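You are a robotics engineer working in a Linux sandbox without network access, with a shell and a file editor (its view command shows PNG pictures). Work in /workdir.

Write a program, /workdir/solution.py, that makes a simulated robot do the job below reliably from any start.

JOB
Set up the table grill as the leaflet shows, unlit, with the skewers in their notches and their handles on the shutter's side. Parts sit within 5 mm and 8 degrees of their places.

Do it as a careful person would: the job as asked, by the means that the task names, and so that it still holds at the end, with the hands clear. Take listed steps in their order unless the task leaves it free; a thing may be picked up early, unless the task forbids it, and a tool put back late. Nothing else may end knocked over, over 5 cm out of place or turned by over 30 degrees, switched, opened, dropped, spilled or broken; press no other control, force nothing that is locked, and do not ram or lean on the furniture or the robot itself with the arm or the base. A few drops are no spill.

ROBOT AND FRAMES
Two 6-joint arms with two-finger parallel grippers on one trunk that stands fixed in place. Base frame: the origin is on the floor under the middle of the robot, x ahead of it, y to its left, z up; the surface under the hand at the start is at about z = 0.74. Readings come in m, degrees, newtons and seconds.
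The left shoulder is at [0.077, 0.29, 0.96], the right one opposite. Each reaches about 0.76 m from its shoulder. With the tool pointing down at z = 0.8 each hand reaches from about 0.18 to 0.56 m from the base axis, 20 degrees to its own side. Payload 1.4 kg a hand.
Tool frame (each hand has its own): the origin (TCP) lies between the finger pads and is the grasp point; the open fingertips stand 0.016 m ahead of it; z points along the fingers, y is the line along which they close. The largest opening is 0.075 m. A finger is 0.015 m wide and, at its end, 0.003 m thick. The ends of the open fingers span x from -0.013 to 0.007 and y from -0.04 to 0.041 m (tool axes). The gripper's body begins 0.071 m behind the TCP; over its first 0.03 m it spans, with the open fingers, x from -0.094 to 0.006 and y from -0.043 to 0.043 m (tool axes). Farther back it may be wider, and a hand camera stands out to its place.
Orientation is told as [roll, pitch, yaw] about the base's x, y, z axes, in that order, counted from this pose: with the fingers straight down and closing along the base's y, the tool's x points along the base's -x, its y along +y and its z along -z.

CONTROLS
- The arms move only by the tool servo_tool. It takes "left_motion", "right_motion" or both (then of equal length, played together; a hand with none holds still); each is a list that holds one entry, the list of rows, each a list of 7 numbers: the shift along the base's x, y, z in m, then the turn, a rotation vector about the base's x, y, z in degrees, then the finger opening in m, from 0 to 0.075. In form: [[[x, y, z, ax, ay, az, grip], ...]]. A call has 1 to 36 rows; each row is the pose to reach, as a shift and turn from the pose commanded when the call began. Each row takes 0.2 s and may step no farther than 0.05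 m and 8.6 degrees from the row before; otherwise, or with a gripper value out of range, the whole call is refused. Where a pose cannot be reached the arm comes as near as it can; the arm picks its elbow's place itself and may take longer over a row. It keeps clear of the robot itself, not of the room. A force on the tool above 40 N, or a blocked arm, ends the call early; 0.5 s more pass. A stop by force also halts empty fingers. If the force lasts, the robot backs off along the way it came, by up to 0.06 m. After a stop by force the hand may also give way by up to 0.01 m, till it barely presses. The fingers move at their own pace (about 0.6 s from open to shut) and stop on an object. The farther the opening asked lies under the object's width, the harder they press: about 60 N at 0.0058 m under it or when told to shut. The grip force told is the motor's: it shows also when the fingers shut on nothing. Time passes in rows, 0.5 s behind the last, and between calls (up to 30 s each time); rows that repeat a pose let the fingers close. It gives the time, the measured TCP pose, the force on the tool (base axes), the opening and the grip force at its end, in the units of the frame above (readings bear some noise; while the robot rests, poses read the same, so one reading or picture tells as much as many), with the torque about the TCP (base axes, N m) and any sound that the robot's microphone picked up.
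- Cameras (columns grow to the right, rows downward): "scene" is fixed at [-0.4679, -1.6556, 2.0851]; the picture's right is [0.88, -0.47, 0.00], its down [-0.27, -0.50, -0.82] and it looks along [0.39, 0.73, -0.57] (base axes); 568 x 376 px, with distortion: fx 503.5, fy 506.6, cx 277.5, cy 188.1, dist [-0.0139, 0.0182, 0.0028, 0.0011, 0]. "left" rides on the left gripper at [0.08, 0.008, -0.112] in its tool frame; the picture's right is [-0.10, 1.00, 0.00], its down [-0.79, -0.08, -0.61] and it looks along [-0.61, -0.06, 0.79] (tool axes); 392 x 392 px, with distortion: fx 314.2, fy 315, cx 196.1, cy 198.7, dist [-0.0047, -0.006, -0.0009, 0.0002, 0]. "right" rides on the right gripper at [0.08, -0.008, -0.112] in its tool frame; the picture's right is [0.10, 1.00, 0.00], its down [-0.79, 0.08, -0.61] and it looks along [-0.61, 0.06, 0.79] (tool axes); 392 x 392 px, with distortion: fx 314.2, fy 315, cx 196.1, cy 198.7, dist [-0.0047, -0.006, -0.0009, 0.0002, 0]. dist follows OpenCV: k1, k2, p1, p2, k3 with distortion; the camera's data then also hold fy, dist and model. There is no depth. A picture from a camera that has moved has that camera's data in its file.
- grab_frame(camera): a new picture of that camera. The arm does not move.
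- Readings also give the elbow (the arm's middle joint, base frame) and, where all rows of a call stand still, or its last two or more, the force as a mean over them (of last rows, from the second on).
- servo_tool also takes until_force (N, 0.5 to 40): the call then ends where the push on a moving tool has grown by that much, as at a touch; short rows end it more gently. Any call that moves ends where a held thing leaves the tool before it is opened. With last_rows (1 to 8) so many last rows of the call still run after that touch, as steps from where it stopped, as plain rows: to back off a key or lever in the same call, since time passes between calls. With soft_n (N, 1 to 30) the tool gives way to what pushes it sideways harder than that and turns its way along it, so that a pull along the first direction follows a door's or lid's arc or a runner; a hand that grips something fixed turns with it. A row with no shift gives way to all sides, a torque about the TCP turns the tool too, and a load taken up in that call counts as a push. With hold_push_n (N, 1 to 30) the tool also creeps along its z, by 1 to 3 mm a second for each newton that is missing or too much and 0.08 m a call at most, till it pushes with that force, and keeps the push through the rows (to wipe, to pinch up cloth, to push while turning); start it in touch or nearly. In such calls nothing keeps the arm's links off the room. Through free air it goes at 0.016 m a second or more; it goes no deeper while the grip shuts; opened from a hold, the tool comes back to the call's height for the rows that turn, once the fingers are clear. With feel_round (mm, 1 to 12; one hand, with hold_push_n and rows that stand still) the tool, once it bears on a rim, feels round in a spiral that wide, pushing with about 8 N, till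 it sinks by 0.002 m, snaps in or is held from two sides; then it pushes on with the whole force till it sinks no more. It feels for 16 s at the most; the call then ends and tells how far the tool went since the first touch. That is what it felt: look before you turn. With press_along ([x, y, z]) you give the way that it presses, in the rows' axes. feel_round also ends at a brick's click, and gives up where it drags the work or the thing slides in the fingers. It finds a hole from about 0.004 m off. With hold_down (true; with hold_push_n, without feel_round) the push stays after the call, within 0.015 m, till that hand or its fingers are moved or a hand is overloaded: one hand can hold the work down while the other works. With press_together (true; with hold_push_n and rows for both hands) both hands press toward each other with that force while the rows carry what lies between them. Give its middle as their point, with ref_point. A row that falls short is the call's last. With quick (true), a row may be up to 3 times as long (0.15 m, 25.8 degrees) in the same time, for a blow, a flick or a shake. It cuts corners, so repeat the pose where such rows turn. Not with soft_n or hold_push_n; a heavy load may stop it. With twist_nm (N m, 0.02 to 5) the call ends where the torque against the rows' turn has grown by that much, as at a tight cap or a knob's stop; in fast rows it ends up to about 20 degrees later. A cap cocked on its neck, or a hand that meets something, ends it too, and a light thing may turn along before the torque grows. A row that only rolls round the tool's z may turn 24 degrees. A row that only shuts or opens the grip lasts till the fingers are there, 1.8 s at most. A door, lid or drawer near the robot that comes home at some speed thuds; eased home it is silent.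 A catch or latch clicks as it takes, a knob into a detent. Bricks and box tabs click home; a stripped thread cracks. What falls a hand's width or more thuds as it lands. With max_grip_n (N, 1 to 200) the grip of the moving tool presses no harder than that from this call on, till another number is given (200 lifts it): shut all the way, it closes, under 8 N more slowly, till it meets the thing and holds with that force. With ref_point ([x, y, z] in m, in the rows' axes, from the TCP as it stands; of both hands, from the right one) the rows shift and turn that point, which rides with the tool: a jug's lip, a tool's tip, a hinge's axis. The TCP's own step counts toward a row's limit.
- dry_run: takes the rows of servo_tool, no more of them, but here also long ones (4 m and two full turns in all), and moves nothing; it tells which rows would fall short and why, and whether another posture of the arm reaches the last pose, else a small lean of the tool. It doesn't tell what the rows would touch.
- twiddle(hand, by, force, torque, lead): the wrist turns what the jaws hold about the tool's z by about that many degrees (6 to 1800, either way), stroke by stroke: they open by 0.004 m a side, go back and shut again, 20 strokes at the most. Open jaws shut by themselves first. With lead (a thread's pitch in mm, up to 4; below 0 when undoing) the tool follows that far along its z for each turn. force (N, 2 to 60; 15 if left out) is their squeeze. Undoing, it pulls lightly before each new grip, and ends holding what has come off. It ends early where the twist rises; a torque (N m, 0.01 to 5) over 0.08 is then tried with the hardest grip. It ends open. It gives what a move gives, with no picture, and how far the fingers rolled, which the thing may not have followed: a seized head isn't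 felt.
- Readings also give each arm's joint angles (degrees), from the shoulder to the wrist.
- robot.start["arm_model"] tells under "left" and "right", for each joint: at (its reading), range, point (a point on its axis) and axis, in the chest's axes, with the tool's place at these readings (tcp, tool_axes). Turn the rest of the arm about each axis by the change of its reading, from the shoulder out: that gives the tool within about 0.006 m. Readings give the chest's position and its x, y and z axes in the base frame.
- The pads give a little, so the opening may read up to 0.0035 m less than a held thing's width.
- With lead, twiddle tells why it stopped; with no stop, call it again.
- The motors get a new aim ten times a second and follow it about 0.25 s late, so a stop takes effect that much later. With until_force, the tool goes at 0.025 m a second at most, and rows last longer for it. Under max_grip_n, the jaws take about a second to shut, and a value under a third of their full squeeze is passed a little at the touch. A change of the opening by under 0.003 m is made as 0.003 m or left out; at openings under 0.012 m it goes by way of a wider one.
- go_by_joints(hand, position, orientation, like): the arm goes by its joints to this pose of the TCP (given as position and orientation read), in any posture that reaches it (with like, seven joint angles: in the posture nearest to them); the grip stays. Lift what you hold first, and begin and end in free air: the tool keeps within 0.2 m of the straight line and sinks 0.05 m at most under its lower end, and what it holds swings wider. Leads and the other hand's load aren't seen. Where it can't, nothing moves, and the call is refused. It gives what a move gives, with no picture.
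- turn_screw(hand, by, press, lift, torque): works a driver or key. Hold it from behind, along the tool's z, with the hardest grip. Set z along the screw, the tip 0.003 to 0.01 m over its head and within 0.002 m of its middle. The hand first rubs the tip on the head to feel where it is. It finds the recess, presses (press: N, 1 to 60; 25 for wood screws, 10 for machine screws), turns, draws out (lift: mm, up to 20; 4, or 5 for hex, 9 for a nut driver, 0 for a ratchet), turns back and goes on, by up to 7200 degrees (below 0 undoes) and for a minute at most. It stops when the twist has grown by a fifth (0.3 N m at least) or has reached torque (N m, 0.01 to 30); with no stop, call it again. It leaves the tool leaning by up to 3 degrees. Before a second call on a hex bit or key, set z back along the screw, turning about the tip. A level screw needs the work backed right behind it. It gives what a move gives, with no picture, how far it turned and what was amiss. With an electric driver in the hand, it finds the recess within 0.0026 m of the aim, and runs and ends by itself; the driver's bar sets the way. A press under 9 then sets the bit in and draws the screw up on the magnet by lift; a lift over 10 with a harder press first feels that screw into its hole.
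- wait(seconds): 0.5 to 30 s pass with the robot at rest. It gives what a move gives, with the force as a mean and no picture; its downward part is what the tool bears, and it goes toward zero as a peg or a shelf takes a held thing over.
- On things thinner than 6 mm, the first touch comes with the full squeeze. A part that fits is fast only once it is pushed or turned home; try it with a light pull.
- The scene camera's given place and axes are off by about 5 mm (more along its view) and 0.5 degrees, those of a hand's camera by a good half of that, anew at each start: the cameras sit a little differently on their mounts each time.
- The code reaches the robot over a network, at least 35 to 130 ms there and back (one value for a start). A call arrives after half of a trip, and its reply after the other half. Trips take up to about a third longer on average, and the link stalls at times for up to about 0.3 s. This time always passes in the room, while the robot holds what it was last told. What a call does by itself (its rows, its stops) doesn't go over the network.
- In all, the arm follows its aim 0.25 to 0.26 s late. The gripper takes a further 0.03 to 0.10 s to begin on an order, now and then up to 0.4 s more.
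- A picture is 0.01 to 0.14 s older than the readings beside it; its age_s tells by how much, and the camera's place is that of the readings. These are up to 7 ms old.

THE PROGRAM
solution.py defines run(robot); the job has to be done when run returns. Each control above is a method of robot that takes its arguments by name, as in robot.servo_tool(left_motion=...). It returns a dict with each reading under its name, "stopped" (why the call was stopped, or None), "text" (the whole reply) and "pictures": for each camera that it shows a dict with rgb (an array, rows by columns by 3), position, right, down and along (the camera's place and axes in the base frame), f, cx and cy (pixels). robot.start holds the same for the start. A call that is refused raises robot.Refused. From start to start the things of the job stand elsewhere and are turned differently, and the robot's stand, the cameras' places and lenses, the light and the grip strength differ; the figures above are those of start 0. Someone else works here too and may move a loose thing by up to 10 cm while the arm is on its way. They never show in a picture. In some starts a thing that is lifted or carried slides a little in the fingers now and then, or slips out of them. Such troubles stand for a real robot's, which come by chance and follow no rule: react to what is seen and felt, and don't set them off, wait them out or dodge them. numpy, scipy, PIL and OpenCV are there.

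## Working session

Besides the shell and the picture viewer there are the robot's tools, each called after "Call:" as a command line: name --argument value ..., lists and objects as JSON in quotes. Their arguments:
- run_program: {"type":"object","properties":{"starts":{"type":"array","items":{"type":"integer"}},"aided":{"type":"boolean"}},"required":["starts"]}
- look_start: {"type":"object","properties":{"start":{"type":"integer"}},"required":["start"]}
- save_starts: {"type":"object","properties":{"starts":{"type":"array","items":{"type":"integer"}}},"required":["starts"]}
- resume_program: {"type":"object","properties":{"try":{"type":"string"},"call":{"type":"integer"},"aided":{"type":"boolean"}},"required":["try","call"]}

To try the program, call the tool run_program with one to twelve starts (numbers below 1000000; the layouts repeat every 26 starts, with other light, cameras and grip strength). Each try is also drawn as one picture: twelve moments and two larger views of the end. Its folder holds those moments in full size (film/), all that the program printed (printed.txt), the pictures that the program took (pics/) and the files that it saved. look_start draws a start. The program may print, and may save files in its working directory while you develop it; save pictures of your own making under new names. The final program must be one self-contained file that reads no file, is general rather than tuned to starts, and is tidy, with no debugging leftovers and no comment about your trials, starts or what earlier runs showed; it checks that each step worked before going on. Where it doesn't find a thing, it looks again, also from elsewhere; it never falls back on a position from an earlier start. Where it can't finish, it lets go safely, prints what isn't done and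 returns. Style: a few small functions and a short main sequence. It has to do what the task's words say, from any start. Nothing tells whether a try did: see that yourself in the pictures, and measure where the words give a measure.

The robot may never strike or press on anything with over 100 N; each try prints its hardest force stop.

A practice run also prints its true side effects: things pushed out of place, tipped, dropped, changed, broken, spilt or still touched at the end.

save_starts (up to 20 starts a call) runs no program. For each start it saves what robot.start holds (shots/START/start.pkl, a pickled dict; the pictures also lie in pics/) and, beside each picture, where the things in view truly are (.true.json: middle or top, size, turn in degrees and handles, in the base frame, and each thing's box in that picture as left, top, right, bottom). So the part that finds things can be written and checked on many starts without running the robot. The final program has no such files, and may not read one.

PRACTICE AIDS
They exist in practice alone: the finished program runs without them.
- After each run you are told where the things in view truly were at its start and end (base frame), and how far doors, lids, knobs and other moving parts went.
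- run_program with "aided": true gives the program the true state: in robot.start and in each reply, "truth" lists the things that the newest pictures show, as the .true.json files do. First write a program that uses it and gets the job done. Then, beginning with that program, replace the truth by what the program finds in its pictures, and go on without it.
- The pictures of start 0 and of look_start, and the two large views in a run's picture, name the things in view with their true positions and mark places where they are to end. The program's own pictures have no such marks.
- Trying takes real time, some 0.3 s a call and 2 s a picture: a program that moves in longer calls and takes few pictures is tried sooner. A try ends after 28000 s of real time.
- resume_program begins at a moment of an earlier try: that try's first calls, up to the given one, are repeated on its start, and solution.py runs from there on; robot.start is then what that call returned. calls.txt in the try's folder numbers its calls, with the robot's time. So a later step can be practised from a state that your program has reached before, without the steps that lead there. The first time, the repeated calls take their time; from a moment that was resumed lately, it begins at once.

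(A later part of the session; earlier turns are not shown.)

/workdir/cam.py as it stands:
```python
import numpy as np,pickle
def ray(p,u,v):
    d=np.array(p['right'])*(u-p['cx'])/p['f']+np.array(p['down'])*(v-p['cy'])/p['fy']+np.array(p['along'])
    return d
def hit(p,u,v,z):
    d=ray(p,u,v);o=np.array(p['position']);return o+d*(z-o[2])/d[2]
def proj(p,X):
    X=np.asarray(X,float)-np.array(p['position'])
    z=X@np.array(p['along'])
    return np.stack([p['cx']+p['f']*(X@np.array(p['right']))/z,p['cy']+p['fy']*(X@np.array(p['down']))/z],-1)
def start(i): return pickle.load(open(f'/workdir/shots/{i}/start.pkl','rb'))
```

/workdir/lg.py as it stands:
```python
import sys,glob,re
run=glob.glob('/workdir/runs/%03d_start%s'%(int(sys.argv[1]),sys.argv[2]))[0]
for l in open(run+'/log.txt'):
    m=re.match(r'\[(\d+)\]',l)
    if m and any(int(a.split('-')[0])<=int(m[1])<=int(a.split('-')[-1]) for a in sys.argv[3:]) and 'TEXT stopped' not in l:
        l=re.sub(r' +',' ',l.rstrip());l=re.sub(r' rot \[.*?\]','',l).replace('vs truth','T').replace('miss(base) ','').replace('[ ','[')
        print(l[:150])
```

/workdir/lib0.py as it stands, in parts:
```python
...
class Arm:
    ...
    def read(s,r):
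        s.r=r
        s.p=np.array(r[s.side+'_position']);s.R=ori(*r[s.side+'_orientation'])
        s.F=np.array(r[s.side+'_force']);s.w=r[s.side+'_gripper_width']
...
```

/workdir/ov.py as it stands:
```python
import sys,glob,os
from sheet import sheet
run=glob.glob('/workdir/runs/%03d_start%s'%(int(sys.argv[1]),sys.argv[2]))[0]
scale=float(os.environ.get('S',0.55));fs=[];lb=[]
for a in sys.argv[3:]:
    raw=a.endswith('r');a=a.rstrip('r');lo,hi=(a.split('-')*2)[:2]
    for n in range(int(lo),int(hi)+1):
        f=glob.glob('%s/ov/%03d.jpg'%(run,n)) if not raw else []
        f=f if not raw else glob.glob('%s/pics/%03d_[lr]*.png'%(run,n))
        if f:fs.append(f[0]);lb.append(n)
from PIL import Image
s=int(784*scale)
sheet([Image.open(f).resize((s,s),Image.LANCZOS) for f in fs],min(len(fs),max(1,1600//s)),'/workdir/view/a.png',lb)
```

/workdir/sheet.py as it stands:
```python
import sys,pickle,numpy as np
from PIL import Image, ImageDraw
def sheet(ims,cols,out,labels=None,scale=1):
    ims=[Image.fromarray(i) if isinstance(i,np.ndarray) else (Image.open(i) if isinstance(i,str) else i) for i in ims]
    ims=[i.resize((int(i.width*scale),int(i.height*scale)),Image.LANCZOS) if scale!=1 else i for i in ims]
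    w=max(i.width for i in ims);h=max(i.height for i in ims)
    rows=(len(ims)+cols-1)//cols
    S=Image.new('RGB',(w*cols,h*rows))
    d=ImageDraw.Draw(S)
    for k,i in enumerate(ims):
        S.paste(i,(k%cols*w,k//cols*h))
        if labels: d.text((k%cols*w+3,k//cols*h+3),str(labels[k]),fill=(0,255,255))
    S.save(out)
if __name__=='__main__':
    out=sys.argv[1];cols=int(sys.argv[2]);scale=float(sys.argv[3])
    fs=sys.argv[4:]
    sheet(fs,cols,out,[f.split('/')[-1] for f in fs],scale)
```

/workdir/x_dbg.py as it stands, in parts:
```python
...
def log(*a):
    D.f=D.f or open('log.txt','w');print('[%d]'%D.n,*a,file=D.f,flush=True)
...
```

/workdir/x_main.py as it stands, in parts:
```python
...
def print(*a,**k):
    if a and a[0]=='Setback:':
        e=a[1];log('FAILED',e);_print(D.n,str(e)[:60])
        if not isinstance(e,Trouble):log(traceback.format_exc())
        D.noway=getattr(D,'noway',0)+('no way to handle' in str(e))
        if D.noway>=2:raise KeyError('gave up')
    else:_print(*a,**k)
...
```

```bash
cd /workdir && cat src/c_arm.py
```

```text
# ---------------------------------------------------------------- what is known, and how well

class Belief:
    """One Kalman filter over all small unknowns: the errors of the arms and cameras and of the things' places."""

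    def __init__(self):
        self.values, self.spread = np.zeros(0), np.zeros((0, 0))

    def add(self, doubt):
        slots = slice(len(self.values), len(self.values) + len(doubt))
        self.values, self.spread = np.r_[self.values, 0 * doubt], block_diag(self.spread, np.diag(doubt ** 2))
        return slots

    def fade(self, slots, doubt, keep=0.0):
        """Forgets some unknowns, wholly or in part."""
        self.values[slots] *= keep
        self.spread[slots] *= keep
        self.spread[:, slots] *= keep
        self.spread[slots, slots] += (1 - keep ** 2) * np.diag(doubt ** 2)

    def widen(self, slots, doubt):
        """Allows that some unknowns have changed."""
        self.spread[slots, slots] += np.diag(doubt ** 2)

    def expect(self, predict, noise):
        """A predicted pose, how its twist depends on the unknowns, and its covariance."""
        pose = predict(self.values)
        slopes = untwist(inv(pose) @ predict(self.values + 1e-6 * np.eye(len(self.values)))).T / 1e-6
        return pose, slopes, slopes @ self.spread @ slopes.T + np.diag(noise ** 2)

    def learn(self, predict, noise, seen, left):
        """Takes in that a picture moved the predicted pose to seen and cut its covariance down to left."""
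        before = self.values
        _, slopes, spread = self.expect(predict, noise)
        gain = self.spread @ slopes.T @ inv(spread)
        for _ in range(3):
            surprise = untwist(inv(predict(self.values)) @ seen) + slopes @ (self.values - before)
            self.values = before + gain @ surprise
        self.spread = self.spread - gain @ (spread - left) @ gain.T
        self.spread = (self.spread + self.spread.T) / 2


BELIEF = Belief()


class Frame:
    """A pose known roughly: a base pose, on a carrier if there is one, times a small unknown twist."""

    def __init__(self, base, doubt, carrier=None):
        self.slots, self.base, self.carrier = BELIEF.add(doubt), base, carrier

    def put(self, base, doubt, carrier=None):
        self.base, self.carrier = base, carrier
        BELIEF.fade(self.slots, doubt)

    def loosen(self, doubt):
        """Keeps the pose but allows that it has changed."""
        self.put(self.base @ twist(BELIEF.values[self.slots]), doubt, self.carrier)

    def pose_for(self, values):
        own = self.base @ twist(values[..., self.slots])
        return own if self.carrier is None else self.carrier.pose_for(values) @ own

    @property
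    def pose(self):
        return self.pose_for(BELIEF.values)


class Thing(Frame):
    def __init__(self, kind, base, doubt, carrier=None):
        super().__init__(base, doubt, carrier)
        self.kind, self.shape, self.corrections, self.origin = kind, SHAPES[kind], 0, base

    @property
    def middle(self):
        return apply(self.pose, self.shape.middle[None])[0]


# ---------------------------------------------------------------- driving an arm

DRIFT = six(0.8, 0.2)  # the part of the tool's error that changes from place to place
LEAST_BEND = 20 * DEG  # a straighter elbow makes the force reading run wild


class Arm:
    """One arm with its camera. Joint angles are those read; poses are the true ones as far as known."""

    def __init__(self, robot, side):
        self.robot, self.side, self.sign = robot, side, 1 if side == 'left' else -1
        self.foot = Frame(shift(0.06, 0.3 * self.sign, 0.96), six(5, 0.7))
        self.offsets, self.sag = BELIEF.add(np.array([1, 1.5, 1.5, 3, 3, 3]) * DEG), BELIEF.add(np.ones(3) * DEG)
        self.drift = BELIEF.add(DRIFT)
        self.joints, self.aim, self.grip, self.held = np.zeros(6), None, OPEN, None
        self.note(robot.start)
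        self.lens = robot.start['pictures'][side]
        self.camera = Frame(inv(self.reading) @ camera_pose(self.lens), six(3, 0.4), self)

    def note(self, reply):
        self.reading = shift(*reply[self.side + '_position']) @ DOWN
        tilt = Rotation.from_euler('xyz', reply[self.side + '_orientation'], degrees=True)
        self.reading[:3, :3] = tilt.as_matrix() @ self.reading[:3, :3]
        joints = solve_joints(inv(self.foot.base) @ self.reading)
        BELIEF.fade(self.drift, DRIFT, 0.97 * np.exp(-norm(joints - self.joints) / 1.5))
        self.joints, self.width = joints, reply[self.side + '_gripper_width']
        self.force = np.array(reply[self.side + '_force'])

    def joint_errors(self, values, joints):
        lever = np.sin(np.cumsum(joints[..., 1:4], -1)) * (0.5, 0.5, 0.3)
        lever = np.cumsum(lever[..., ::-1], -1)[..., ::-1] - (0.7, 0.4, 0)
        return values[..., self.offsets] + (values[..., self.sag] * lever) @ np.eye(6)[1:4]

    def pose_for(self, values, joints=None):
        joints = self.joints if joints is None else joints
        tool = chain(joints + self.joint_errors(values, joints))[-1]
        return self.foot.pose_for(values) @ tool @ twist(values[..., self.drift])

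    @property
    def pose(self):
        return self.pose_for(BELIEF.values)

    def joints_for(self, tools):
        tools = inv(self.foot.pose) @ tools @ inv(twist(BELIEF.values[self.drift]))
        true = solve_joints(tools, LEAST_BEND + BELIEF.values[self.offsets][2])
        return true - self.joint_errors(BELIEF.values, true - self.joint_errors(BELIEF.values, true))

    def slack(self, tools):
        """How far the joints stay within their limits at these poses; below zero the arm cannot get there."""
        joints = self.joints_for(tools)
        return np.minimum(joints - LIMITS[0], LIMITS[1] - joints).min(-1)

    def play(self, path, pace=1.0, touch=False):
        """Follows a path of joint angles; pace 1 is the fastest.

        Counting from the reading makes up for the arm's lag. After a touch it counts from the aim, lest force builds up.
        """
        path, self.aim = np.vstack([self.joints if self.aim is None else self.aim, path]), None
        path = np.vstack([path[:1], *(np.linspace(a, b, int(norm(b - a) / 0.02) + 2)[1:] for a, b in zip(path, path[1:]))])
        poses = self.foot.base @ chain(path)[-1]
        steps = untwist(inv(poses[:-1]) @ poses[1:])
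        effort = np.c_[norm(steps[:, :3], axis=1) / 0.04, norm(steps[:, 3:], axis=1) / (7 * DEG), abs(np.diff(path, axis=0)) / (9 * DEG)]
        effort = np.r_[0, np.cumsum(effort.max(1))] / pace
        marks = np.linspace(0, effort[-1], int(effort[-1]) + 2)
        marks = np.r_[marks, marks[-1], marks[-1]]  # the last rows let the arm come to rest
        rows = self.foot.base @ chain(np.stack([np.interp(marks, effort, angles) for angles in path.T], 1))[-1]
        for first in range(0, len(rows) - 1, 36):
            self.send(rows[first], rows[first + 1:first + 37])
        self.aim = path[-1] if touch else None

    def send(self, start, poses, **options):
        turns = Rotation.from_matrix(poses[:, :3, :3] @ start[:3, :3].T).as_rotvec(degrees=True)
        rows = np.c_[poses[:, :3, 3] - start[:3, 3], turns, np.full(len(poses), self.grip)]
        try:
            reply = self.robot.servo_tool(**{self.side + '_motion': [rows.tolist()]}, **options)
        except self.robot.Refused as refusal:
            raise Trouble(refusal)
        self.note(reply)
        if reply['stopped']:
            raise Trouble(reply['stopped'])

    def move(self, *tools, pace=0.4, touch=False):
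        """Straight moves from pose to pose; it tells by how far the tool fell short of the last."""
        self.play(self.joints_for(np.vstack([between(*leg) for leg in zip((self.pose, *tools), tools)])), pace, touch)
        return norm((self.pose - tools[-1])[:3, 3])

    def set_grip(self, width, **options):
        self.grip = float(np.clip(width, 0, OPEN))
        self.send(np.eye(4), np.eye(4)[None], **options)

    def look(self):
        picture = self.robot.grab_frame(camera=self.side)['pictures'][self.side]
        self.joints = solve_joints(inv(self.foot.base) @ camera_pose(picture) @ inv(self.camera.base))
        return Shot(self, picture, unobstructed(picture, inv(self.pose) @ self.camera.pose, self.width))

    def find_fingertips(self, picture):
        """Tells where the camera truly sits from where it sees the fingers."""
        tips = Thing('hand', np.eye(4), six(0.1, 0.05), self)
        tips.shape = Shape(lumps=[piece / MM for piece in finger_pieces(self.width)[:2]], step=1)
        Shot(self, picture, np.ones(picture['rgb'].shape[:2], bool)).locate(tips)


class Shot(View):
    """A view together with the arm's posture when it was taken."""

    def __init__(self, arm, picture, free):
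        super().__init__(picture, free)
        self.arm, self.joints = arm, arm.joints

    def eye_for(self, values):
        camera = self.arm.camera
        return self.arm.pose_for(values, self.joints) @ camera.base @ twist(values[..., camera.slots])

    @property
    def eye(self):
        return self.eye_for(BELIEF.values)

    def sight(self, thing, others=(), pose=None):
        """What the others leave in view of a thing's outline, at its own pose or at another."""
        back = inv(self.eye)
        blockers = [(other.shape, back @ other.pose) for other in others if other is not thing]
        return Sight(self, thing.shape, back @ (thing.pose if pose is None else pose), blockers)

    def locate(self, thing, others=(), least=0.5, leeways=(), start=None):
        """The share of a thing's outline that can be laid on edges; if that is enough, the belief learns from it."""
        def predict(values):
            return inv(self.eye_for(values)) @ thing.pose_for(values)
        noise, sights = six(0.3, 0.1), [self.sight(thing, others)]
        pose, _, spread = BELIEF.expect(predict, noise)
        if start is None:
            move, left, share, leeway = fit_with_leeway(sights, spread, leeways if len(sights[0].points) > 20 else ())
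        else:
            (move, left, share), leeway = fine_fit(sights, spread, untwist(inv(thing.pose) @ start)), np.zeros(6)
        if share >= least:
            BELIEF.widen(thing.slots, leeway)
            BELIEF.learn(predict, noise, pose @ twist(move), left)
        return share
```

```bash
cd /workdir && ls runs | tail -8 && cat runs/024_start101/printed.txt | head -40; python lg.py 24 101 0-140 | grep -v "  go \|move miss" | cut -c1-130 | head -150
```

```text
023_start89
023_start91
024_start101
024_start102
024_start115
024_start86
024_start93
024_start94
69 the pan is not where it was
148 the pan is not where it was
193 the pan is not where it was
268 the pan is not where it was
309 no way to handle the pan
351 the pan is not where it was
401 the pan is not where it was
479 the pan is not where it was
Not in place: pan, grate, grate, charcoal, charcoal, charcoal, charcoal, rail, rail, chicken, leek, chicken, leek, chicken
left 14 carries 9
15 seen; char 106.2, char 138.7 -17/0, char 310.1 -85/0, char 351.3 78/0, chic 193.1 -88/0, chic 203.4 -88/0, chic 224.4 -88/0, grat 200.6, grat 250.8, leek 233.2 -88/0, leek 240.3 -73/0, pan 260.0 -11/0, rail 156.9 8/0, rail 212.5
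[2] go l [-36.7 24.9 69.6 72.8 -18.6 59. ] miss [0. 0.6 -1. 0.2 0.1 -0.2] 0.1s
[3] loc l grill 857 moved (-0.0 -0.0 -7.7|-0.2 2.2 0.0) T
[4] go l [-20.1 57.6 44.1 61.2 4.3 -74.7] miss [0.2 -1.9 3.4 -1.6 -0. 1.1] 0.1s
[5] loc l grill 0.90 706 moved (4.9 -1.3 2.1|-0.0 -0.3 0.1) T [6.8 -5.7 -0. ]
[6] go l [-16.7 58. 41.8 63. 10.3 -83.9] miss [0.1 0.7 -1.4 0.7 0.1 0.1] 0.1s
[7] loc l grill 0.95 672 moved (0.7 -0.7 0.3|0.1 -0.1 -0.1) T [7.9 -3.6 -0. ]
[8] grip 75.0 -> 75.0
[9] grip 75.0 -> 75.0
[10] go l [-14. 53.2 52.6 53.9 8.6 -74.3] miss [-0. 0.4 -0.1 -0. 0.7 -0.6] 0.1s
[11] loc l grill 0.91*/0.92 586 moved (0.8 0.5 0.9|0.2 0.0 -0.1) T [8.3 -2.6 -0. ]
[12] go l [-2.5 16.6 78. 76.1 0.2 -104.5] miss [0.1 0.3 -1.3 0.8 -0.2 0.8] 0.1s
[14] go l [-39.6 11.3 94.5 70.3 -19.3 -51.9] miss [-0.1 -0.1 0.4 -0.4 0.1 -0.5] 0.1s
[15] loc l grill 0.87*/0.87 658 moved (0.8 -1.4 -1.3|-0.2 0.1 0.0) T
[16] go l [6.3 45.7 49.6 64.6 0.2 -22.6] miss [0. -1.4 2.7 -1.4 -0.7 -0.1] 0.1s
[18] go l [-11.2 44.1 50.2 60.2 5.5 -102.6] miss [0.2 1. -2. 0.6 -0.3 0.8] 0.1s
[19] loc l grill 0.88*/0.88 602 moved (-0.2 -1.7 -0.2|-0.2 0.0 0.0) T [9.4 -2.1 -0. ]
[20] go l [3.8 60.4 45. 41.4 -1.8 31.1] miss [-0.1 0.9 -2.3 1.7 0.1 -0.5] 0.1s
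[22] go l [12. 39.3 81.7 65.8 -22.5 25.6] miss [0.1 0.4 -0.4 -0. 0.1 0.6] 0.1s
[24] go l [-4.1 53.9 46.9 55.5 28.4 75.8] miss [0.1 -1. 1.7 -0.6 -0.6 -0.7] 0.1s
[25] loc l grill 0.96 628 moved (2.2 0.7 1.7|0.2 -0.3 -0.1) T
[26] go l [-30.4 13.6 93.2 50.4 10.9 -110.3] miss [-0.2 0.7 -0.9 0.6 -0. 1. ] 0.1s
[27] loc l grill 0.94 838 moved (5.6 0.6 0.6|0.1 -0.4 -0.3) T [11.7 0.3 -0. ]
[28] go l [11.6 43.5 51.5 66. -11.4 -83.5] miss [0.1 0.6 -2. 1. 0.2 -0.1] 0.1s
[31] go r [29.8 58. 40. 53.2 -3.3 42.6] miss [0.1 2.1 -3.5 1.2 -0. -0.4] 0.2s
[32] loc r grill 0.64*/0.67 636 moved (-36.9 25.3 56.6|8.6 4.6 2.4) T [6.6 -3.6 -0. ]
[33] go r [14. 40. 46.5 75.9 14.3 -74.5] miss [-0. -0.5 0.4 0.1 -0.3 0.7] 0.1s
[34] loc r grill 0.28/0.47* 276 moved (0.0 0.0 0.0|0.0 0.0 -0.0) T
[35] go r [8.9 49.4 44. 52.3 -12.8 -83.4] miss [-0.1 -0.9 1.3 -0.4 0.4 -0. ] 0.1s
[36] loc r grill 0.46*/0.43 640 moved (0.0 -0.0 0.0|-0.0 0.0 0.0) T
[37] go r [7.1 16.5 87.9 72.9 -7.2 -2.2] miss [0.7 0.3 -0. -0.4 0.1 -0. ] 0.1s
[39] go r [18.9 49.4 46.5 41.7 -13.1 -59.2] miss [-0.4 0.2 -1.2 0.7 0.3 0.4] 0.1s
[40] loc r grill 0.38/0.47* 621 moved (0.0 0.0 0.0|-0.0 -0.0 -0.0) T [6.6 -3.6 -0. ]
[40] things Counter({'charcoal': 4, 'chicken': 3, 'grate': 2, 'rail': 2, 'leek': 2, 'leaflet': 1, 'platter': 1, 'pan': 1, 'holder'
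[40] CHECKPOINT 15 cpu 14 wall 104
[40] cheapest 1.8 0.6s
[40] cheapest 1.8 0.0s
[41] grip 22.0 -> 22.1
[43] go l [7.6 22. 107.9 49.6 -5.9 -68.4] miss [-0.4 -0.6 1.1 -0.7 0.2 0.1] 0.2s
[44] loc l holder 0.97 125 moved (4.0 -0.1 -1.1|0.1 -0.3 -2.6) T [-3.1 -5. -0. ] tilt 0
[44] loc l shutter 0.91 151 moved (-0.0 -0.4 -0.3|-0.6 0.3 -0.5) T [-3.4 -4.6 0.4] tilt 0
[45] move [3. 3.1 1.8] F [0.2 -0.7 0.9]
[46] loc l holder 0.94 120 moved (0.7 0.1 -0.6|0.0 -0.2 -0.2) T [-3.6 -4.9 -0.2] tilt 0
[46] loc l shutter 0.85 151 moved (0.0 0.2 -0.2|0.5 0.2 0.5) T [-3.7 -4.6 0.3] tilt 0
[47] move [-0.1 1.8 -0. ] F [0.2 -0.2 0.2]
[48] move [-0.2 0. 0.2] F [-0.9 -0.2 1.2]
[49] grip 0.0 -> 5.3
[50] move [0.4 -0.8 -2.8] F [-0.9 -0.3 -3.3]
[50] cheapest 2.0 0.0s
[52] go l [-31.9 50.4 51.1 63.9 -7.8 64.4] miss [0.1 0.2 -1. 0.9 0.5 -0.3] 0.8s
[53] loc l shutter 0.90*/0.91 90 moved (0.1 0.0 -0.1|-0.2 0.0 0.5) T [-0.1 0.6 -0.1] tilt 17
[53] loc l grill 0.94 511 moved (0.4 0.3 0.4|-0.0 -0.1 -0.1) T [6. -5.3 0. ]
[53] cheapest 2.0 0.0s
[53] release (-0.0 1.8 20.6|15.0 0.0 -0.0) opening 11
[53] entry (array([-1, 1]), 1)
[54] go l [-30. 46.1 60. 56. 2.9 63. ] miss [-0.1 -0. 1. 0. -0.3 0.6] 0.1s
[55] move [0.3 0.6 2.7] F [-2.9 1.3 -1. ]
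[56] loc l shutter 0.94 90 moved (0.1 -0.1 0.0|0.1 0.1 -0.1) T [-0.3 1. -0.7] tilt 17
[56] loc l grill 0.91*/0.90 424 moved (-0.3 0.8 0.1|-0.0 -0.1 0.1) T [6.3 -5.6 0. ]
[57] move [-1.8 -1.4 0.2] F [-2.7 1.6 -0.6]
[58] move [-2.1 0.6 -0.1] F [-0.4 -1.3 0.6]
[59] move [-1.2 -2.2 -1.1] F [-5.3 3.1 -0.5]
[59] inside [3.1 -1.7 -1.2] top -0.8
[60] move [-1.5 -0.4 -1.7] F [0.1 -0.9 1.2]
[61] loc l shutter 0.77*/0.77/0.80 72 moved (-0.1 0.0 0.2|-0.1 -0.1 0.0) T [0.7 -0.6 -0.4] tilt 14
[61] loc l grill 0.90*/0.89 315 moved (0.2 -0.4 0.3|-0.0 -0.0 -0.1) T [6.2 -5.5 0. ]
[61] bottom shutter [1.1 -0.4 -1.7] top -1.3
[61] before release TRUE [-1. -3.2 18.9] yaw 0 tilt 14
[62] grip 10.8 -> 10.2
[63] move [5.5 -1.1 -3.3] F [1.3 0. -0.9]
[64] grip 75.0 -> 75.0
[65] go l [-28.9 44.5 70. 43.1 -3.7 -17.4] miss [-0.1 0.1 -0.3 0.6 -0.4 0.3] 0.1s
[66] loc l grill 0.88*/0.89 497 moved (-1.7 0.6 0.4|0.0 0.0 0.3) T [6.1 -5.5 0. ]
[66] inspect shutter 0.94 (1.6 1.3 0.2|0.6 0.1 0.1)
[66] inspected shutter 0.94 err [-0.7 -0. 0.2] tilt 0 TRUE [1. 1.8 -0.1] yaw 0 tilt 0
[66] PLACED shutter (2.1 1.5 0.2|0.6 0.1 0.1) True
[66] CHECKPOINT 14 cpu 18 wall 178
[66] barred 0
[66] cheapest inf 0.7s
[66] cheapest 1.1 0.0s
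[66] cheapest 26.7 1.6s
[68] go r [2.8 54.2 58.8 28.2 -9.7 8.1] miss [-0. -0.7 1.4 -0. 0.4 0.3] 0.2s
[69] loc r pan 0.47*/0.51 622 moved (0.0 0.0 -0.0|0.0 0.0 -0.0) T [23.4 -34.2 0. ] tilt 0
[69] FAILED the pan is not where it was
[70] move [2. 3. -2.8] F [5.5 0.5 0. ]
[71] go r [36.8 51.5 47.1 41.6 5.1 30.1] miss [0.5 0.4 -1.2 0.3 -0. -0. ] 0.1s
[72] loc r grill 0.33*/0.39 756 moved (0.0 0.0 0.0|-0.0 0.0 -0.0) T [6.1 -5.5 0. ]
[73] go r [36.5 46.3 51.4 42.1 3. 31.7] miss [-0. 0.4 -0.4 0.4 0.2 -0.2] 0.1s
[74] loc r grill 0.33*/0.39 822 moved (0.0 -0.0 0.0|0.0 0.0 -0.0) T [6.1 -5.5 0. ]
[76] go l [-15.5 16.9 71.7 77.7 11.4 -43.5] miss [-0.2 -0.1 0.4 0.4 -0.2 0.7] 0.2s
[77] loc l grill 1063 moved (-0.4 -0.8 -0.6|-0.0 -0.0 0.2) T
[78] go l [-19.6 57.1 42.2 59.2 7.8 -18.5] miss [0.2 1.3 -2.8 1.7 0.8 -0.6] 0.1s
[79] loc l grill 0.89 796 moved (0.0 -0.2 -0.4|0.1 -0.1 -0.2) T [5.4 -7. -0. ]
[80] go l [-18.8 53.7 42.9 66.4 5.4 -24.8] miss [-0. -0.3 0.8 -0.7 -0.1 0.9] 0.1s
[81] loc l grill 0.87 885 moved (-2.6 1.0 0.5|0.1 0.1 0.2) T [5.5 -5.6 -0. ]
[82] grip 75.0 -> 75.0
[83] grip 75.0 -> 75.0
[84] go l [-23.4 54.2 44.9 59. -2.1 -8.4] miss [-0. 0.4 -1.2 0.9 -0.1 -0.8] 0.1s
[85] loc l grill 0.91*/0.91 753 moved (-0.3 0.1 -0.5|-0.0 0.1 -0.1) T [5.7 -5.5 -0. ]
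[86] go l [-7.9 16.4 85.4 76.3 -3.8 -34.3] miss [0.4 0.3 -0.6 0.1 0.1 1.1] 0.1s
[87] loc l grill 0.90*/0.91 296 moved (-0.7 -1.6 -2.3|-0.3 0.1 -0.1) T
[88] go l [-1.9 44.8 52.3 67.7 8.8 -108.6] miss [-0.2 -0.5 0.8 0. -0.2 -0.1] 0.1s
[89] loc l grill 0.95 312 moved (-2.1 -0.1 -0.9|-0.1 0.3 0.2) T [5.2 -4.8 -0. ]
[90] go l [-27.7 42.3 61.7 68.9 14.4 -83.8] miss [0.3 0.4 -0.3 -0.2 0. -0.1] 0.1s
[91] loc l grill 0.92*/0.93 573 moved (2.6 -0.5 -0.7|-0.0 -0.3 -0.0) T [4.6 -4.9 -0. ]
[92] go l [7.1 37.5 57.8 65.1 -16.5 -78.6] miss [0.1 -0.1 -1. 1.2 0.7 0.1] 0.1s
[94] go l [-6.8 48.2 51.7 55.1 10. 82.4] miss [0.6 0.3 -0.2 -0.2 0.3 0.6] 0.1s
[95] loc l grill 0.93 654 moved (1.6 0.0 0.1|-0.1 -0.1 -0.2) T
[96] go l [2.5 54.5 45.7 56.6 -5.2 96.7] miss [0.1 -0.6 1.2 -0.7 0.4 -0.1] 0.1s
[97] loc l grill 0.86 63 moved (-0.5 0.2 -0.6|0.0 0.1 0.0) T
[98] go l [7.8 13.7 86.2 75.7 -20.1 96.5] miss [0.2 0.1 0.2 -0.3 -0. 0.5] 0.1s
[101] go r [29.3 37. 65.1 41.8 -15.5 100.8] miss [-0.4 -0.1 0.6 -0.2 -0. -0.7] 0.2s
[102] loc r grill 0.35/0.45* 972 moved (0.0 0.0 0.0|-0.0 -0.0 -0.0) T [4.6 -5.3 -0. ]
[103] go r [2.6 10.1 99.9 43.9 -18. 94.5] miss [0.3 -0.2 0.3 0.1 0.1 0.9] 0.1s
[105] go r [4.8 45.7 59.4 41.2 -7.3 81.9] miss [0.2 -0.1 0.2 -0.7 -0.7 0.3] 0.1s
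[107] go r [-11.9 39.1 65.2 82.1 -21.7 -14.2] miss [-0.5 -0.6 1.3 -2.9 0.5 -0.5] 0.1s
[108] loc r grill 0.73/0.93* 336 moved (1.9 -36.3 -27.1|-1.9 -0.3 -0.1) T
[109] go r [13.3 51. 47. 43.9 -21.8 -63.5] miss [1.3 -0.4 -1.4 2.6 2.4 1.4] 0.1s
[110] loc r grill 0.29/0.56* 589 moved (-0.0 0.0 -0.0|-0.0 0.0 0.0) T [-4.8 -8.1 -0.1]
[111] go r [17.3 26.5 58.9 79.1 9.4 -19.4] miss [-0.5 -0.7 2.4 -1.6 -0.3 -0.8] 0.1s
[112] loc r grill 0.88*/0.89 344 moved (1.9 -16.4 -13.9|-1.3 -0.5 1.3) T
[113] go r [4.6 43.8 67.4 35.3 -1.6 -86.1] miss [0.3 0.1 -1.2 1.1 0.3 0.8] 0.1s
[115] go r [31.2 40.7 72.6 72.3 5.7 25.8] miss [0.4 -0.2 0.9 -0.7 0.3 -0.1] 0.1s
[117] go r [24.6 42.7 47.6 66.1 18. -91. ] miss [-0.3 0.5 -1.7 0.7 -0.8 0.3] 0.1s
[118] loc r grill 0.71*/0.72 474 moved (10.1 -2.2 -5.2|-0.5 -0.8 -0.3) T [-6.1 -16.4 -0.3]
[119] go r [39.5 42.3 57. 67.1 3.5 -51.6] miss [0.1 -0. 0.7 -0.1 0.5 -0.6] 0.1s
[120] loc r grill 0.82*/0.73 547 moved (-0.7 -7.4 -11.4|-0.7 -0.8 0.1) T [-12.2 -17.5 -0.4]
[121] go r [9.3 53. 57. 33.5 0. 110. ] miss [0.1 -0.3 -0.3 1. 0.6 0.2] 0.1s
[123] go r [1. 25.7 69.3 79.7 -2.1 -80.9] miss [0.1 0.4 -0.3 0.1 0.3 0.4] 0.1s
[124] loc r grill 0.77*/0.77 385 moved (-2.4 1.2 4.5|0.2 0.5 0.0) T
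[125] go r [22.1 51.5 45. 36.8 -9. -51.6] miss [0.1 -0.1 -0.1 -0.3 0.5 -0.2] 0.1s
[126] loc r grill 0.46*/0.50 443 moved (0.0 0.0 0.0|0.0 -0.0 0.0) T [-12.5 -18.3 -0.4]
[128] go l [6.7 33.5 64.9 79.9 -15.6 35.4] miss [-0.1 0.9 -1.2 0.7 0.2 -0.9] 0.2s
[130] go l [3.1 40.8 62.5 53.7 8.7 -100.6] miss [0.2 -0.5 0.6 0.4 0.1 1. ] 0.1s
[131] loc l grill 0.65 148 moved (-9.2 3.6 -0.8|0.3 0.2 0.3) T
[132] go l [16.8 40.9 52.4 66.9 8.8 -81.1] miss [-0. 0.2 -0.6 -0. 0.1 -0.5] 0.1s
[134] go l [-11.3 37.2 86.1 60.4 17.5 -111.7] miss [0.3 -0.1 0.2 0.4 -0. 1.2] 0.1s
[135] loc l grill 0.79 205 moved (-0.9 8.2 3.1|0.2 0.2 -0.1) T [-7.5 -13. -0.3]
[136] go l [20.4 10.9 99.5 58.9 -13.1 -81.1] miss [0.1 1. -0.5 -0.6 0.6 -0.7] 0.1s
[138] go l [-9.4 57.5 43.8 53.9 -13.3 101.7] miss [0.2 -0.2 0.1 0.4 0.5 0.4] 0.1s
[139] loc l grill 0.56 170 moved (0.0 0.0 0.0|0.0 -0.0 -0.0) T
[140] go l [19. 52.4 42.2 63.8 17.7 -95.3] miss [0.3 0.1 0.6 -0.5 0. 0.9] 0.1s
```

```bash
cd /workdir && S=0.5 python ov.py 24 101 32 34 36 40 69 72; cat rp.py; cat ro1.py | head -40
```

```text
# helpers to look at a run's recorded shots offline
import pickle,json,glob,sys,re,os
exec(open('/workdir/core.py').read())
_cwd=os.getcwd();os.makedirs('/tmp/fake',exist_ok=True);os.chdir('/tmp/fake')
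exec(open('/workdir/x_dbg.py').read())
from cam import start
from sheet import sheet
class Dummy:
    def __init__(s):os.chdir('/workdir');s.start=start(0);os.chdir('/tmp/fake')
def rdir(r,s):return glob.glob('/workdir/runs/%03d_start%s'%(int(r),s))[0]
def calls(run):
    """call number -> (args, last reply with readings, picture file, truth)"""
    rec=pickle.load(open(run+'/rec.pkl','rb'));pics=sorted(glob.glob(run+'/pics/*.json'),key=lambda f:int(f.split('/')[-1].split('_')[0]))[3:];p=0;out={};last=None
    for n,(a,r) in enumerate(rec,1):
        f=None
        if 'camera' in a:f=pics[p];p+=1
        else:last=r
        out[n]=(a,last,f,r.get('truth'))
    return out
def picture(f):
    j=json.load(open(f));j['rgb']=np.array(Image.open(f[:-4]+'png').convert('RGB'));return j
def bench_at(run,n):
    n=max(k for k in (int(f.split('/')[-1][:-4]) for f in glob.glob(run+'/ck/*.pkl')) if k<=n)
    BELIEF.__init__();return restore(pickle.load(open(run+'/ck/%d.pkl'%n,'rb')),Dummy())
exec(open('/workdir/rp.py').read())
overlay=lambda *a:0
def log(*a):pass
def shot_at(b,C,n):
    a,last,f,tr=C[n];p=picture(f);arm=next(x for x in b.arms if x.side==a['camera']);arm.note(last)
    arm.joints=solve_joints(inv(arm.foot.base)@camera_pose(p)@inv(arm.camera.base));D.truth=tr or []
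    return Shot(arm,p,unobstructed(p,inv(arm.pose)@arm.camera.pose,arm.width))
def rolled(shape,angle):return shift(z=10.5*MM)@turn(X,angle)@shift(z=-10.5*MM)
if __name__=='__main__':
  for r,s in [a.split(':') for a in sys.argv[1:]]:
    run=rdir(r,s);C=calls(run);T=open(run+'/log.txt').read()
    for seg in T.split('CHECKPOINT')[:-1]:
        m=re.search(r'\[(\d+)\]\s+inspected (chicken|leek) .*tilt (\d+)',seg)
        if not m:continue
        ns=[int(x) for x in re.findall(r'\[(\d+)\]\s+inspect ',seg)][-2:]
        b=bench_at(run,int(m[1]));part=[t for t in b.things if t.kind==m[2] and t.carrier is b.grill]
        place=[p for k,p in STEPS[10:]][len([t for t in b.things if t.kind in SKEWERS and t.carrier is b.grill])-1]
        part=min(part,key=lambda t:norm(t.base[:3,3]-place[:3,3]));S={a:[] for a in(0,45,-45,90)}
        for n in ns:
            sh=shot_at(b,C,n);b.check_grill(sh)
            for a in S:S[a].append(b.sight(sh,part,b.grill.pose@place@rolled(part.shape,a*DEG)))
        print(r,s,m[1],m[2],'tilt',m[3],['%.2f'%_fit(S[a],np.diag(RESTING['leek']**2))[2] for a in S],flush=True)
```

View /workdir/view/a.png

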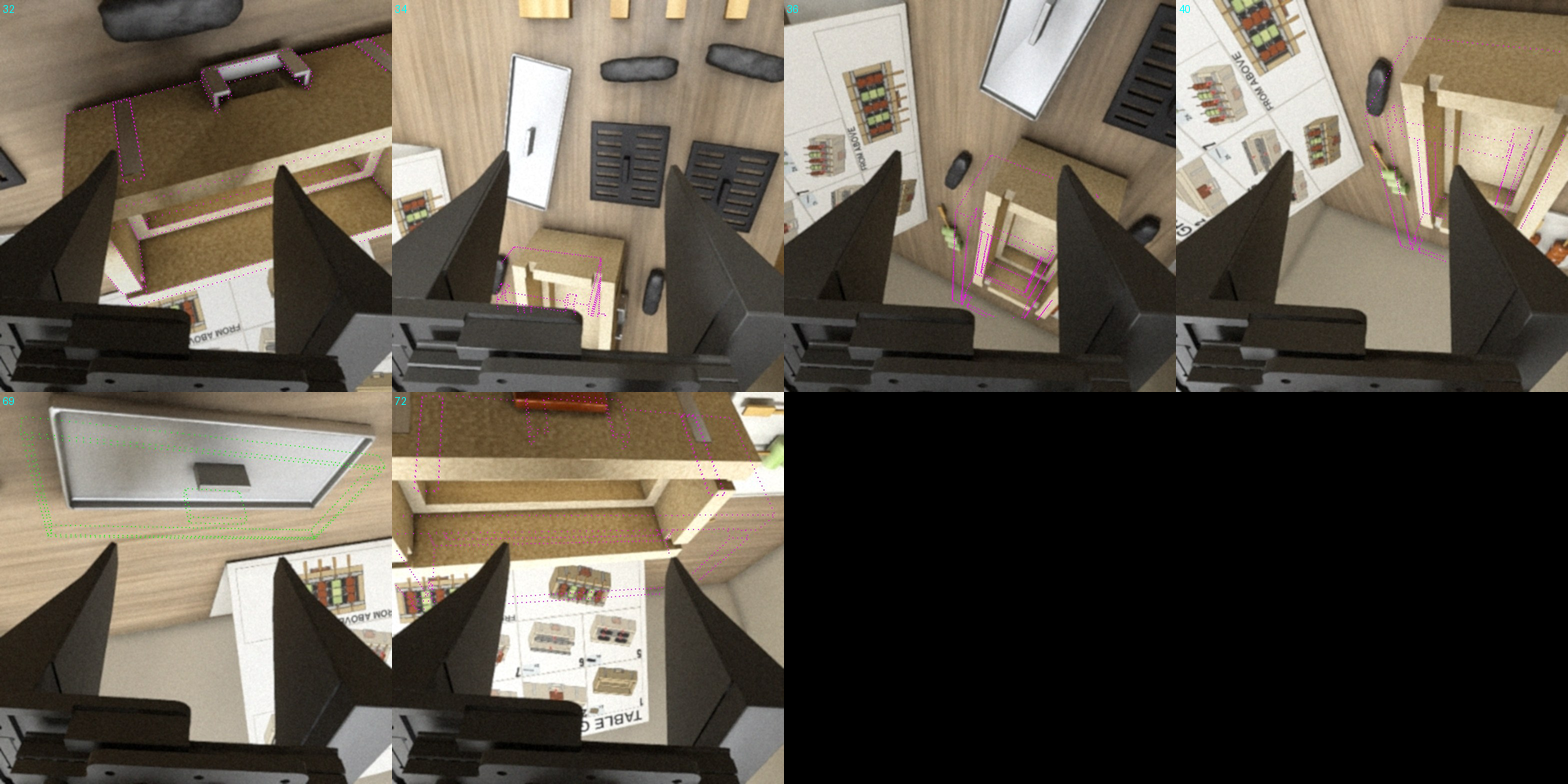

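```bash
cd /workdir && python - <<'E'
import glob,re
rows=[]
for d in sorted(glob.glob('runs/0[12]*')):
    if int(d[5:8])<16: continue
    try:T=open(d+'/log.txt').read()
    except: continue
    m=re.findall(r'\[(\d+)\]\s+loc r grill (\S+) (\d+) moved \((.*?)\)',T)
    if not m or int(m[0][0])>70: continue
    def sh(s):
        p=s.split('/');q=[x for x in p if '*' in x] or p
        return float(q[0].strip('*'))
    try:rows.append((d[5:],[(sh(x[1]),int(x[2])) for x in m[:4]],m[0][3]))
    except Exception as e: pass
rows.sort(key=lambda r:r[1][0][0])
print(len(rows))
for r in rows[:14]:print(r)
import numpy as np
print(np.percentile([r[1][1][0] for r in rows],[0,2,5,10,50]))
E
python lg.py 24 86 60-200 | grep -v "  go \|move \[\|loc . grill" | cut -c1-130 | head -60
```

```text
50
('024_start101', [(0.64, 636), (0.47, 276), (0.46, 640), (0.47, 621)], '-36.9 25.3 56.6|8.6 4.6 2.4')
('022_start74', [(0.8, 811), (0.63, 163), (0.84, 804), (0.81, 823)], '26.7 -29.6 -27.5|-5.3 0.6 -3.2')
('022_start65', [(0.83, 886), (0.91, 605), (0.9, 69), (0.88, 898)], '-1.2 17.3 -9.6|-0.3 -2.3 0.1')
('020_start13', [(0.86, 915), (0.77, 230), (0.89, 93)], '2.2 15.8 -9.5|-0.3 -2.3 0.1')
('018_start0', [(0.87, 761), (0.83, 105), (0.96, 103), (0.96, 89)], '-7.4 -4.5 2.1|0.5 2.2 0.2')
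('019_start41', [(0.87, 991), (0.91, 207), (0.93, 682), (0.86, 687)], '-4.0 1.8 1.8|0.6 0.4 2.4')
('022_start76', [(0.87, 1016), (0.88, 312), (0.92, 158), (0.86, 224)], '8.4 3.3 -5.6|-0.4 -2.9 2.1')
('019_start33', [(0.88, 885), (0.93, 157), (0.94, 581), (0.99, 367)], '4.1 2.1 0.3|-1.1 0.3 -1.2')
('016_start3', [(0.89, 731), (0.9, 480), (0.96, 263), (0.78, 331)], '5.5 -11.9 -8.3|-3.9 -1.8 2.2')
('016_start7', [(0.89, 895), (0.92, 282), (0.98, 417), (0.94, 162)], '-0.6 -1.4 -2.8|-2.2 0.5 -1.4')
('016_start12', [(0.9, 841), (0.9, 314), (0.88, 614), (0.94, 267)], '0.2 -16.4 -2.0|-0.5 -0.4 -0.8')
('019_start47', [(0.9, 831), (0.89, 589), (0.93, 713), (0.89, 450)], '-1.7 12.6 0.2|0.1 1.2 -1.8')
('020_start16', [(0.9, 791), (0.93, 785), (0.91, 679), (0.91, 314)], '1.7 2.2 2.5|0.6 -0.2 -0.1')
('022_start52', [(0.9, 628), (0.87, 126), (0.85, 181), (0.97, 198)], '-9.1 -0.3 5.1|0.7 1.9 0.2')
[0.47   0.6268 0.7745 0.828  0.91  ]
[60] go l [0.9 57.4 54.7 51.8 15. -109.3] miss [-0.1 -0.4 0.2 0.1 -0.1 -0.2] 0.1s
[62] go l [-18. 21. 106.7 37.3 10.6 -97.8] miss [-0.3 1.1 -1.1 0.1 -0. -0.8] 0.1s
[64] go l [-3.7 57.5 49.7 54. 19.6 -85.3] miss [0.2 -1.9 3.8 -2.3 -0.6 0. ] 0.1s
[66] go l [4.9 61.7 42.2 40.6 4.8 -14. ] miss [-0.1 -0. -0.3 0.8 -0. 0.1] 0.1s
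[67] things Counter({'charcoal': 4, 'chicken': 3, 'grate': 2, 'rail': 2, 'leek': 2, 'leaflet': 1, 'platter': 1, 'pan': 1, 'holder'
[67] CHECKPOINT 15 cpu 25 wall 176
[67] cheapest 2.4 0.4s
[67] cheapest 2.4 0.0s
[68] go l [-17.8 38.6 98. 37.5 -22.4 8.4] miss [0.5 0.1 -0.5 -0.1 0.1 0.3] 0.1s
[69] loc l holder 0.90*/0.88 124 moved (1.9 -3.3 1.7|-0.3 -0.4 -0.2) T [-4.1 -0.9 0. ] tilt 0
[69] loc l shutter 0.93 124 moved (0.1 0.2 0.3|0.7 0.0 0.2) T [-4.1 -0.9 0.7] tilt 0
[70] grip 22.0 -> 21.6
[71] go l [-13.7 25.7 104.3 51.7 -25.3 -85.8] miss [-0.2 -0.2 0.3 -0.1 0.2 0.5] 0.1s
[72] loc l holder 0.90*/0.92 123 moved (1.6 0.3 0.6|0.0 -0.4 0.4) T [-4.9 -1.3 0.4] tilt 0
[72] loc l shutter 0.88 146 moved (-0.3 -0.1 -0.2|-0.7 0.1 -0.9) T [-4.8 -1.4 0.7] tilt 0
[74] loc l holder 0.88*/0.92 123 moved (0.6 -0.2 -0.4|0.1 -0.2 0.0) T [-5.2 -1.1 0.2] tilt 0
[74] loc l shutter 0.91 146 moved (-0.1 0.1 -0.1|0.2 -0.1 0.2) T [-5. -1.1 0.8] tilt 0
[77] grip 0.0 -> 5.4
[78] cheapest 2.2 0.0s
[79] go l [-32.4 55. 43.1 56. 11.1 57.7] miss [0.1 0.1 -0.4 1.2 -0.1 -0. ] 0.7s
[80] loc l shutter 0.95 92 moved (0.6 -0.0 1.6|-0.0 -1.5 0.1) T [1.7 -1.6 1. ] tilt 18
[80] cheapest 2.4 0.0s
[80] release (0.0 1.8 20.6|15.0 -0.0 -0.0) opening 11
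[80] entry (array([-1, 1]), 1)
[81] go l [-33.2 52. 52.5 48.5 18.9 56.3] miss [-0.2 -0.5 1.5 -0.9 -0.3 0.4] 0.1s
[83] loc l shutter 0.60/0.93* 104 moved (-0.4 0.0 -4.3|-0.1 -2.4 0.1) T [-3.6 1.9 2.3] tilt 17
[86] inside [2.5 -0.4 0.5] top 0.9
[88] loc l shutter 0.86*/0.89 92 moved (-0.6 0.0 1.0|-0.0 -0.4 -0.0) T [-1.4 -0.1 2.7] tilt 15
[88] bottom shutter [-0.7 -1.3 1.6] top 1.9
[88] before release TRUE [0. -4.2 18.9] yaw 0 tilt 15
[89] grip 10.9 -> 11.1
[91] grip 75.0 -> 75.0
[92] go l [-32.8 52.3 55.7 55.6 -10.9 -108.2] miss [0.3 0.2 -0.5 0.7 0.6 0.3] 0.1s
[93] inspect shutter 0.83 (-0.4 0.1 0.1|-0.7 0.0 0.3)
[93] inspected shutter 0.83/0.89/0.94 err [-0.3 0.4 0.2] tilt 0 TRUE [-1. 0.8 -0.1] yaw 0 tilt 0
[93] PLACED shutter (-0.2 0.0 0.1|-0.7 -0.0 0.3) True
[93] CHECKPOINT 14 cpu 30 wall 255
[93] barred 0
[93] cheapest inf 0.8s
[93] cheapest 2.1 0.0s
[93] cheapest 8.3 0.0s
[95] go r [-0.7 69.5 41.9 44.2 -12. -101.8] miss [-0. -1.8 3.4 -2.1 0.3 -0.1] 0.1s
[96] loc r pan 0.29*/0.24 396 moved (-0.0 0.0 0.0|-0.0 -0.0 0.0) T [-75.6 -39.4 -0.3] tilt 0
[96] FAILED the pan is not where it was
[98] go r [19.9 54.5 44. 60. -13.6 24.6] miss [0.1 0. -0.5 0.4 0.5 -0.5] 0.1s
[100] grip 75.0 -> 75.0
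[101] grip 75.0 -> 75.0
[102] go r [20. 51.2 55. 51.4 -9. 74.1] miss [0.1 -0.5 1.2 -0.4 -0.3 0.2] 0.1s
[104] go r [3.4 29.7 58.3 74.4 5. -67.9] miss [0.1 0.8 -1.3 0.8 -0.5 0.5] 0.1s
[106] go r [5. -2.4 108.5 61.7 -20.1 28.7] miss [-0.9 0.3 -0.7 0.8 0.2 -1.1] 0.1s
[108] go r [-28.8 31.1 88. 60.1 -12. 30.5] miss [-0.2 -1.2 1.1 -0.1 -0.3 -0.4] 0.1s
[110] go r [8. 49.4 40.9 70.4 2.8 -85.6] miss [-0.2 1.1 -1.6 0.3 -0.3 0.3] 0.1s
[112] go r [22.6 29.1 76.5 56.6 -15.3 87.2] miss [-0.1 0.4 -0. -0.2 0.1 -0.4] 0.1s
[114] go r [7.5 49.8 47. 50.6 -20.6 -65.9] miss [0. -0.6 0.7 0.5 0.1 0.1] 0.1s
[116] go r [-0.9 54.4 50.1 45.7 9.8 -111.6] miss [0.4 0.9 -1.5 1.2 -0.3 0.1] 0.1s
[119] go l [-27.1 52.7 47.8 52.7 3. -41.5] miss [0.5 1. -2.1 1.8 0.2 1.2] 0.2s
[121] go l [-20.1 37.9 52.2 82.3 -22.8 74.4] miss [-0.4 1.3 -2.2 1.7 0.7 -1.5] 0.1s
[123] go l [10.2 25.4 72.9 71.8 3.3 -82.3] miss [0. 0.4 -0.9 1. -0.3 0.9] 0.1s
[125] go l [-11.3 27.1 74.6 78.4 19.5 -9. ] miss [0.4 0.2 -0.3 0.4 0.3 -0.3] 0.1s
[127] go l [2.3 55.2 49.1 38.5 -4.2 8.5] miss [-0.6 1.7 -3.9 2.6 0.1 -0.4] 0.1s
```

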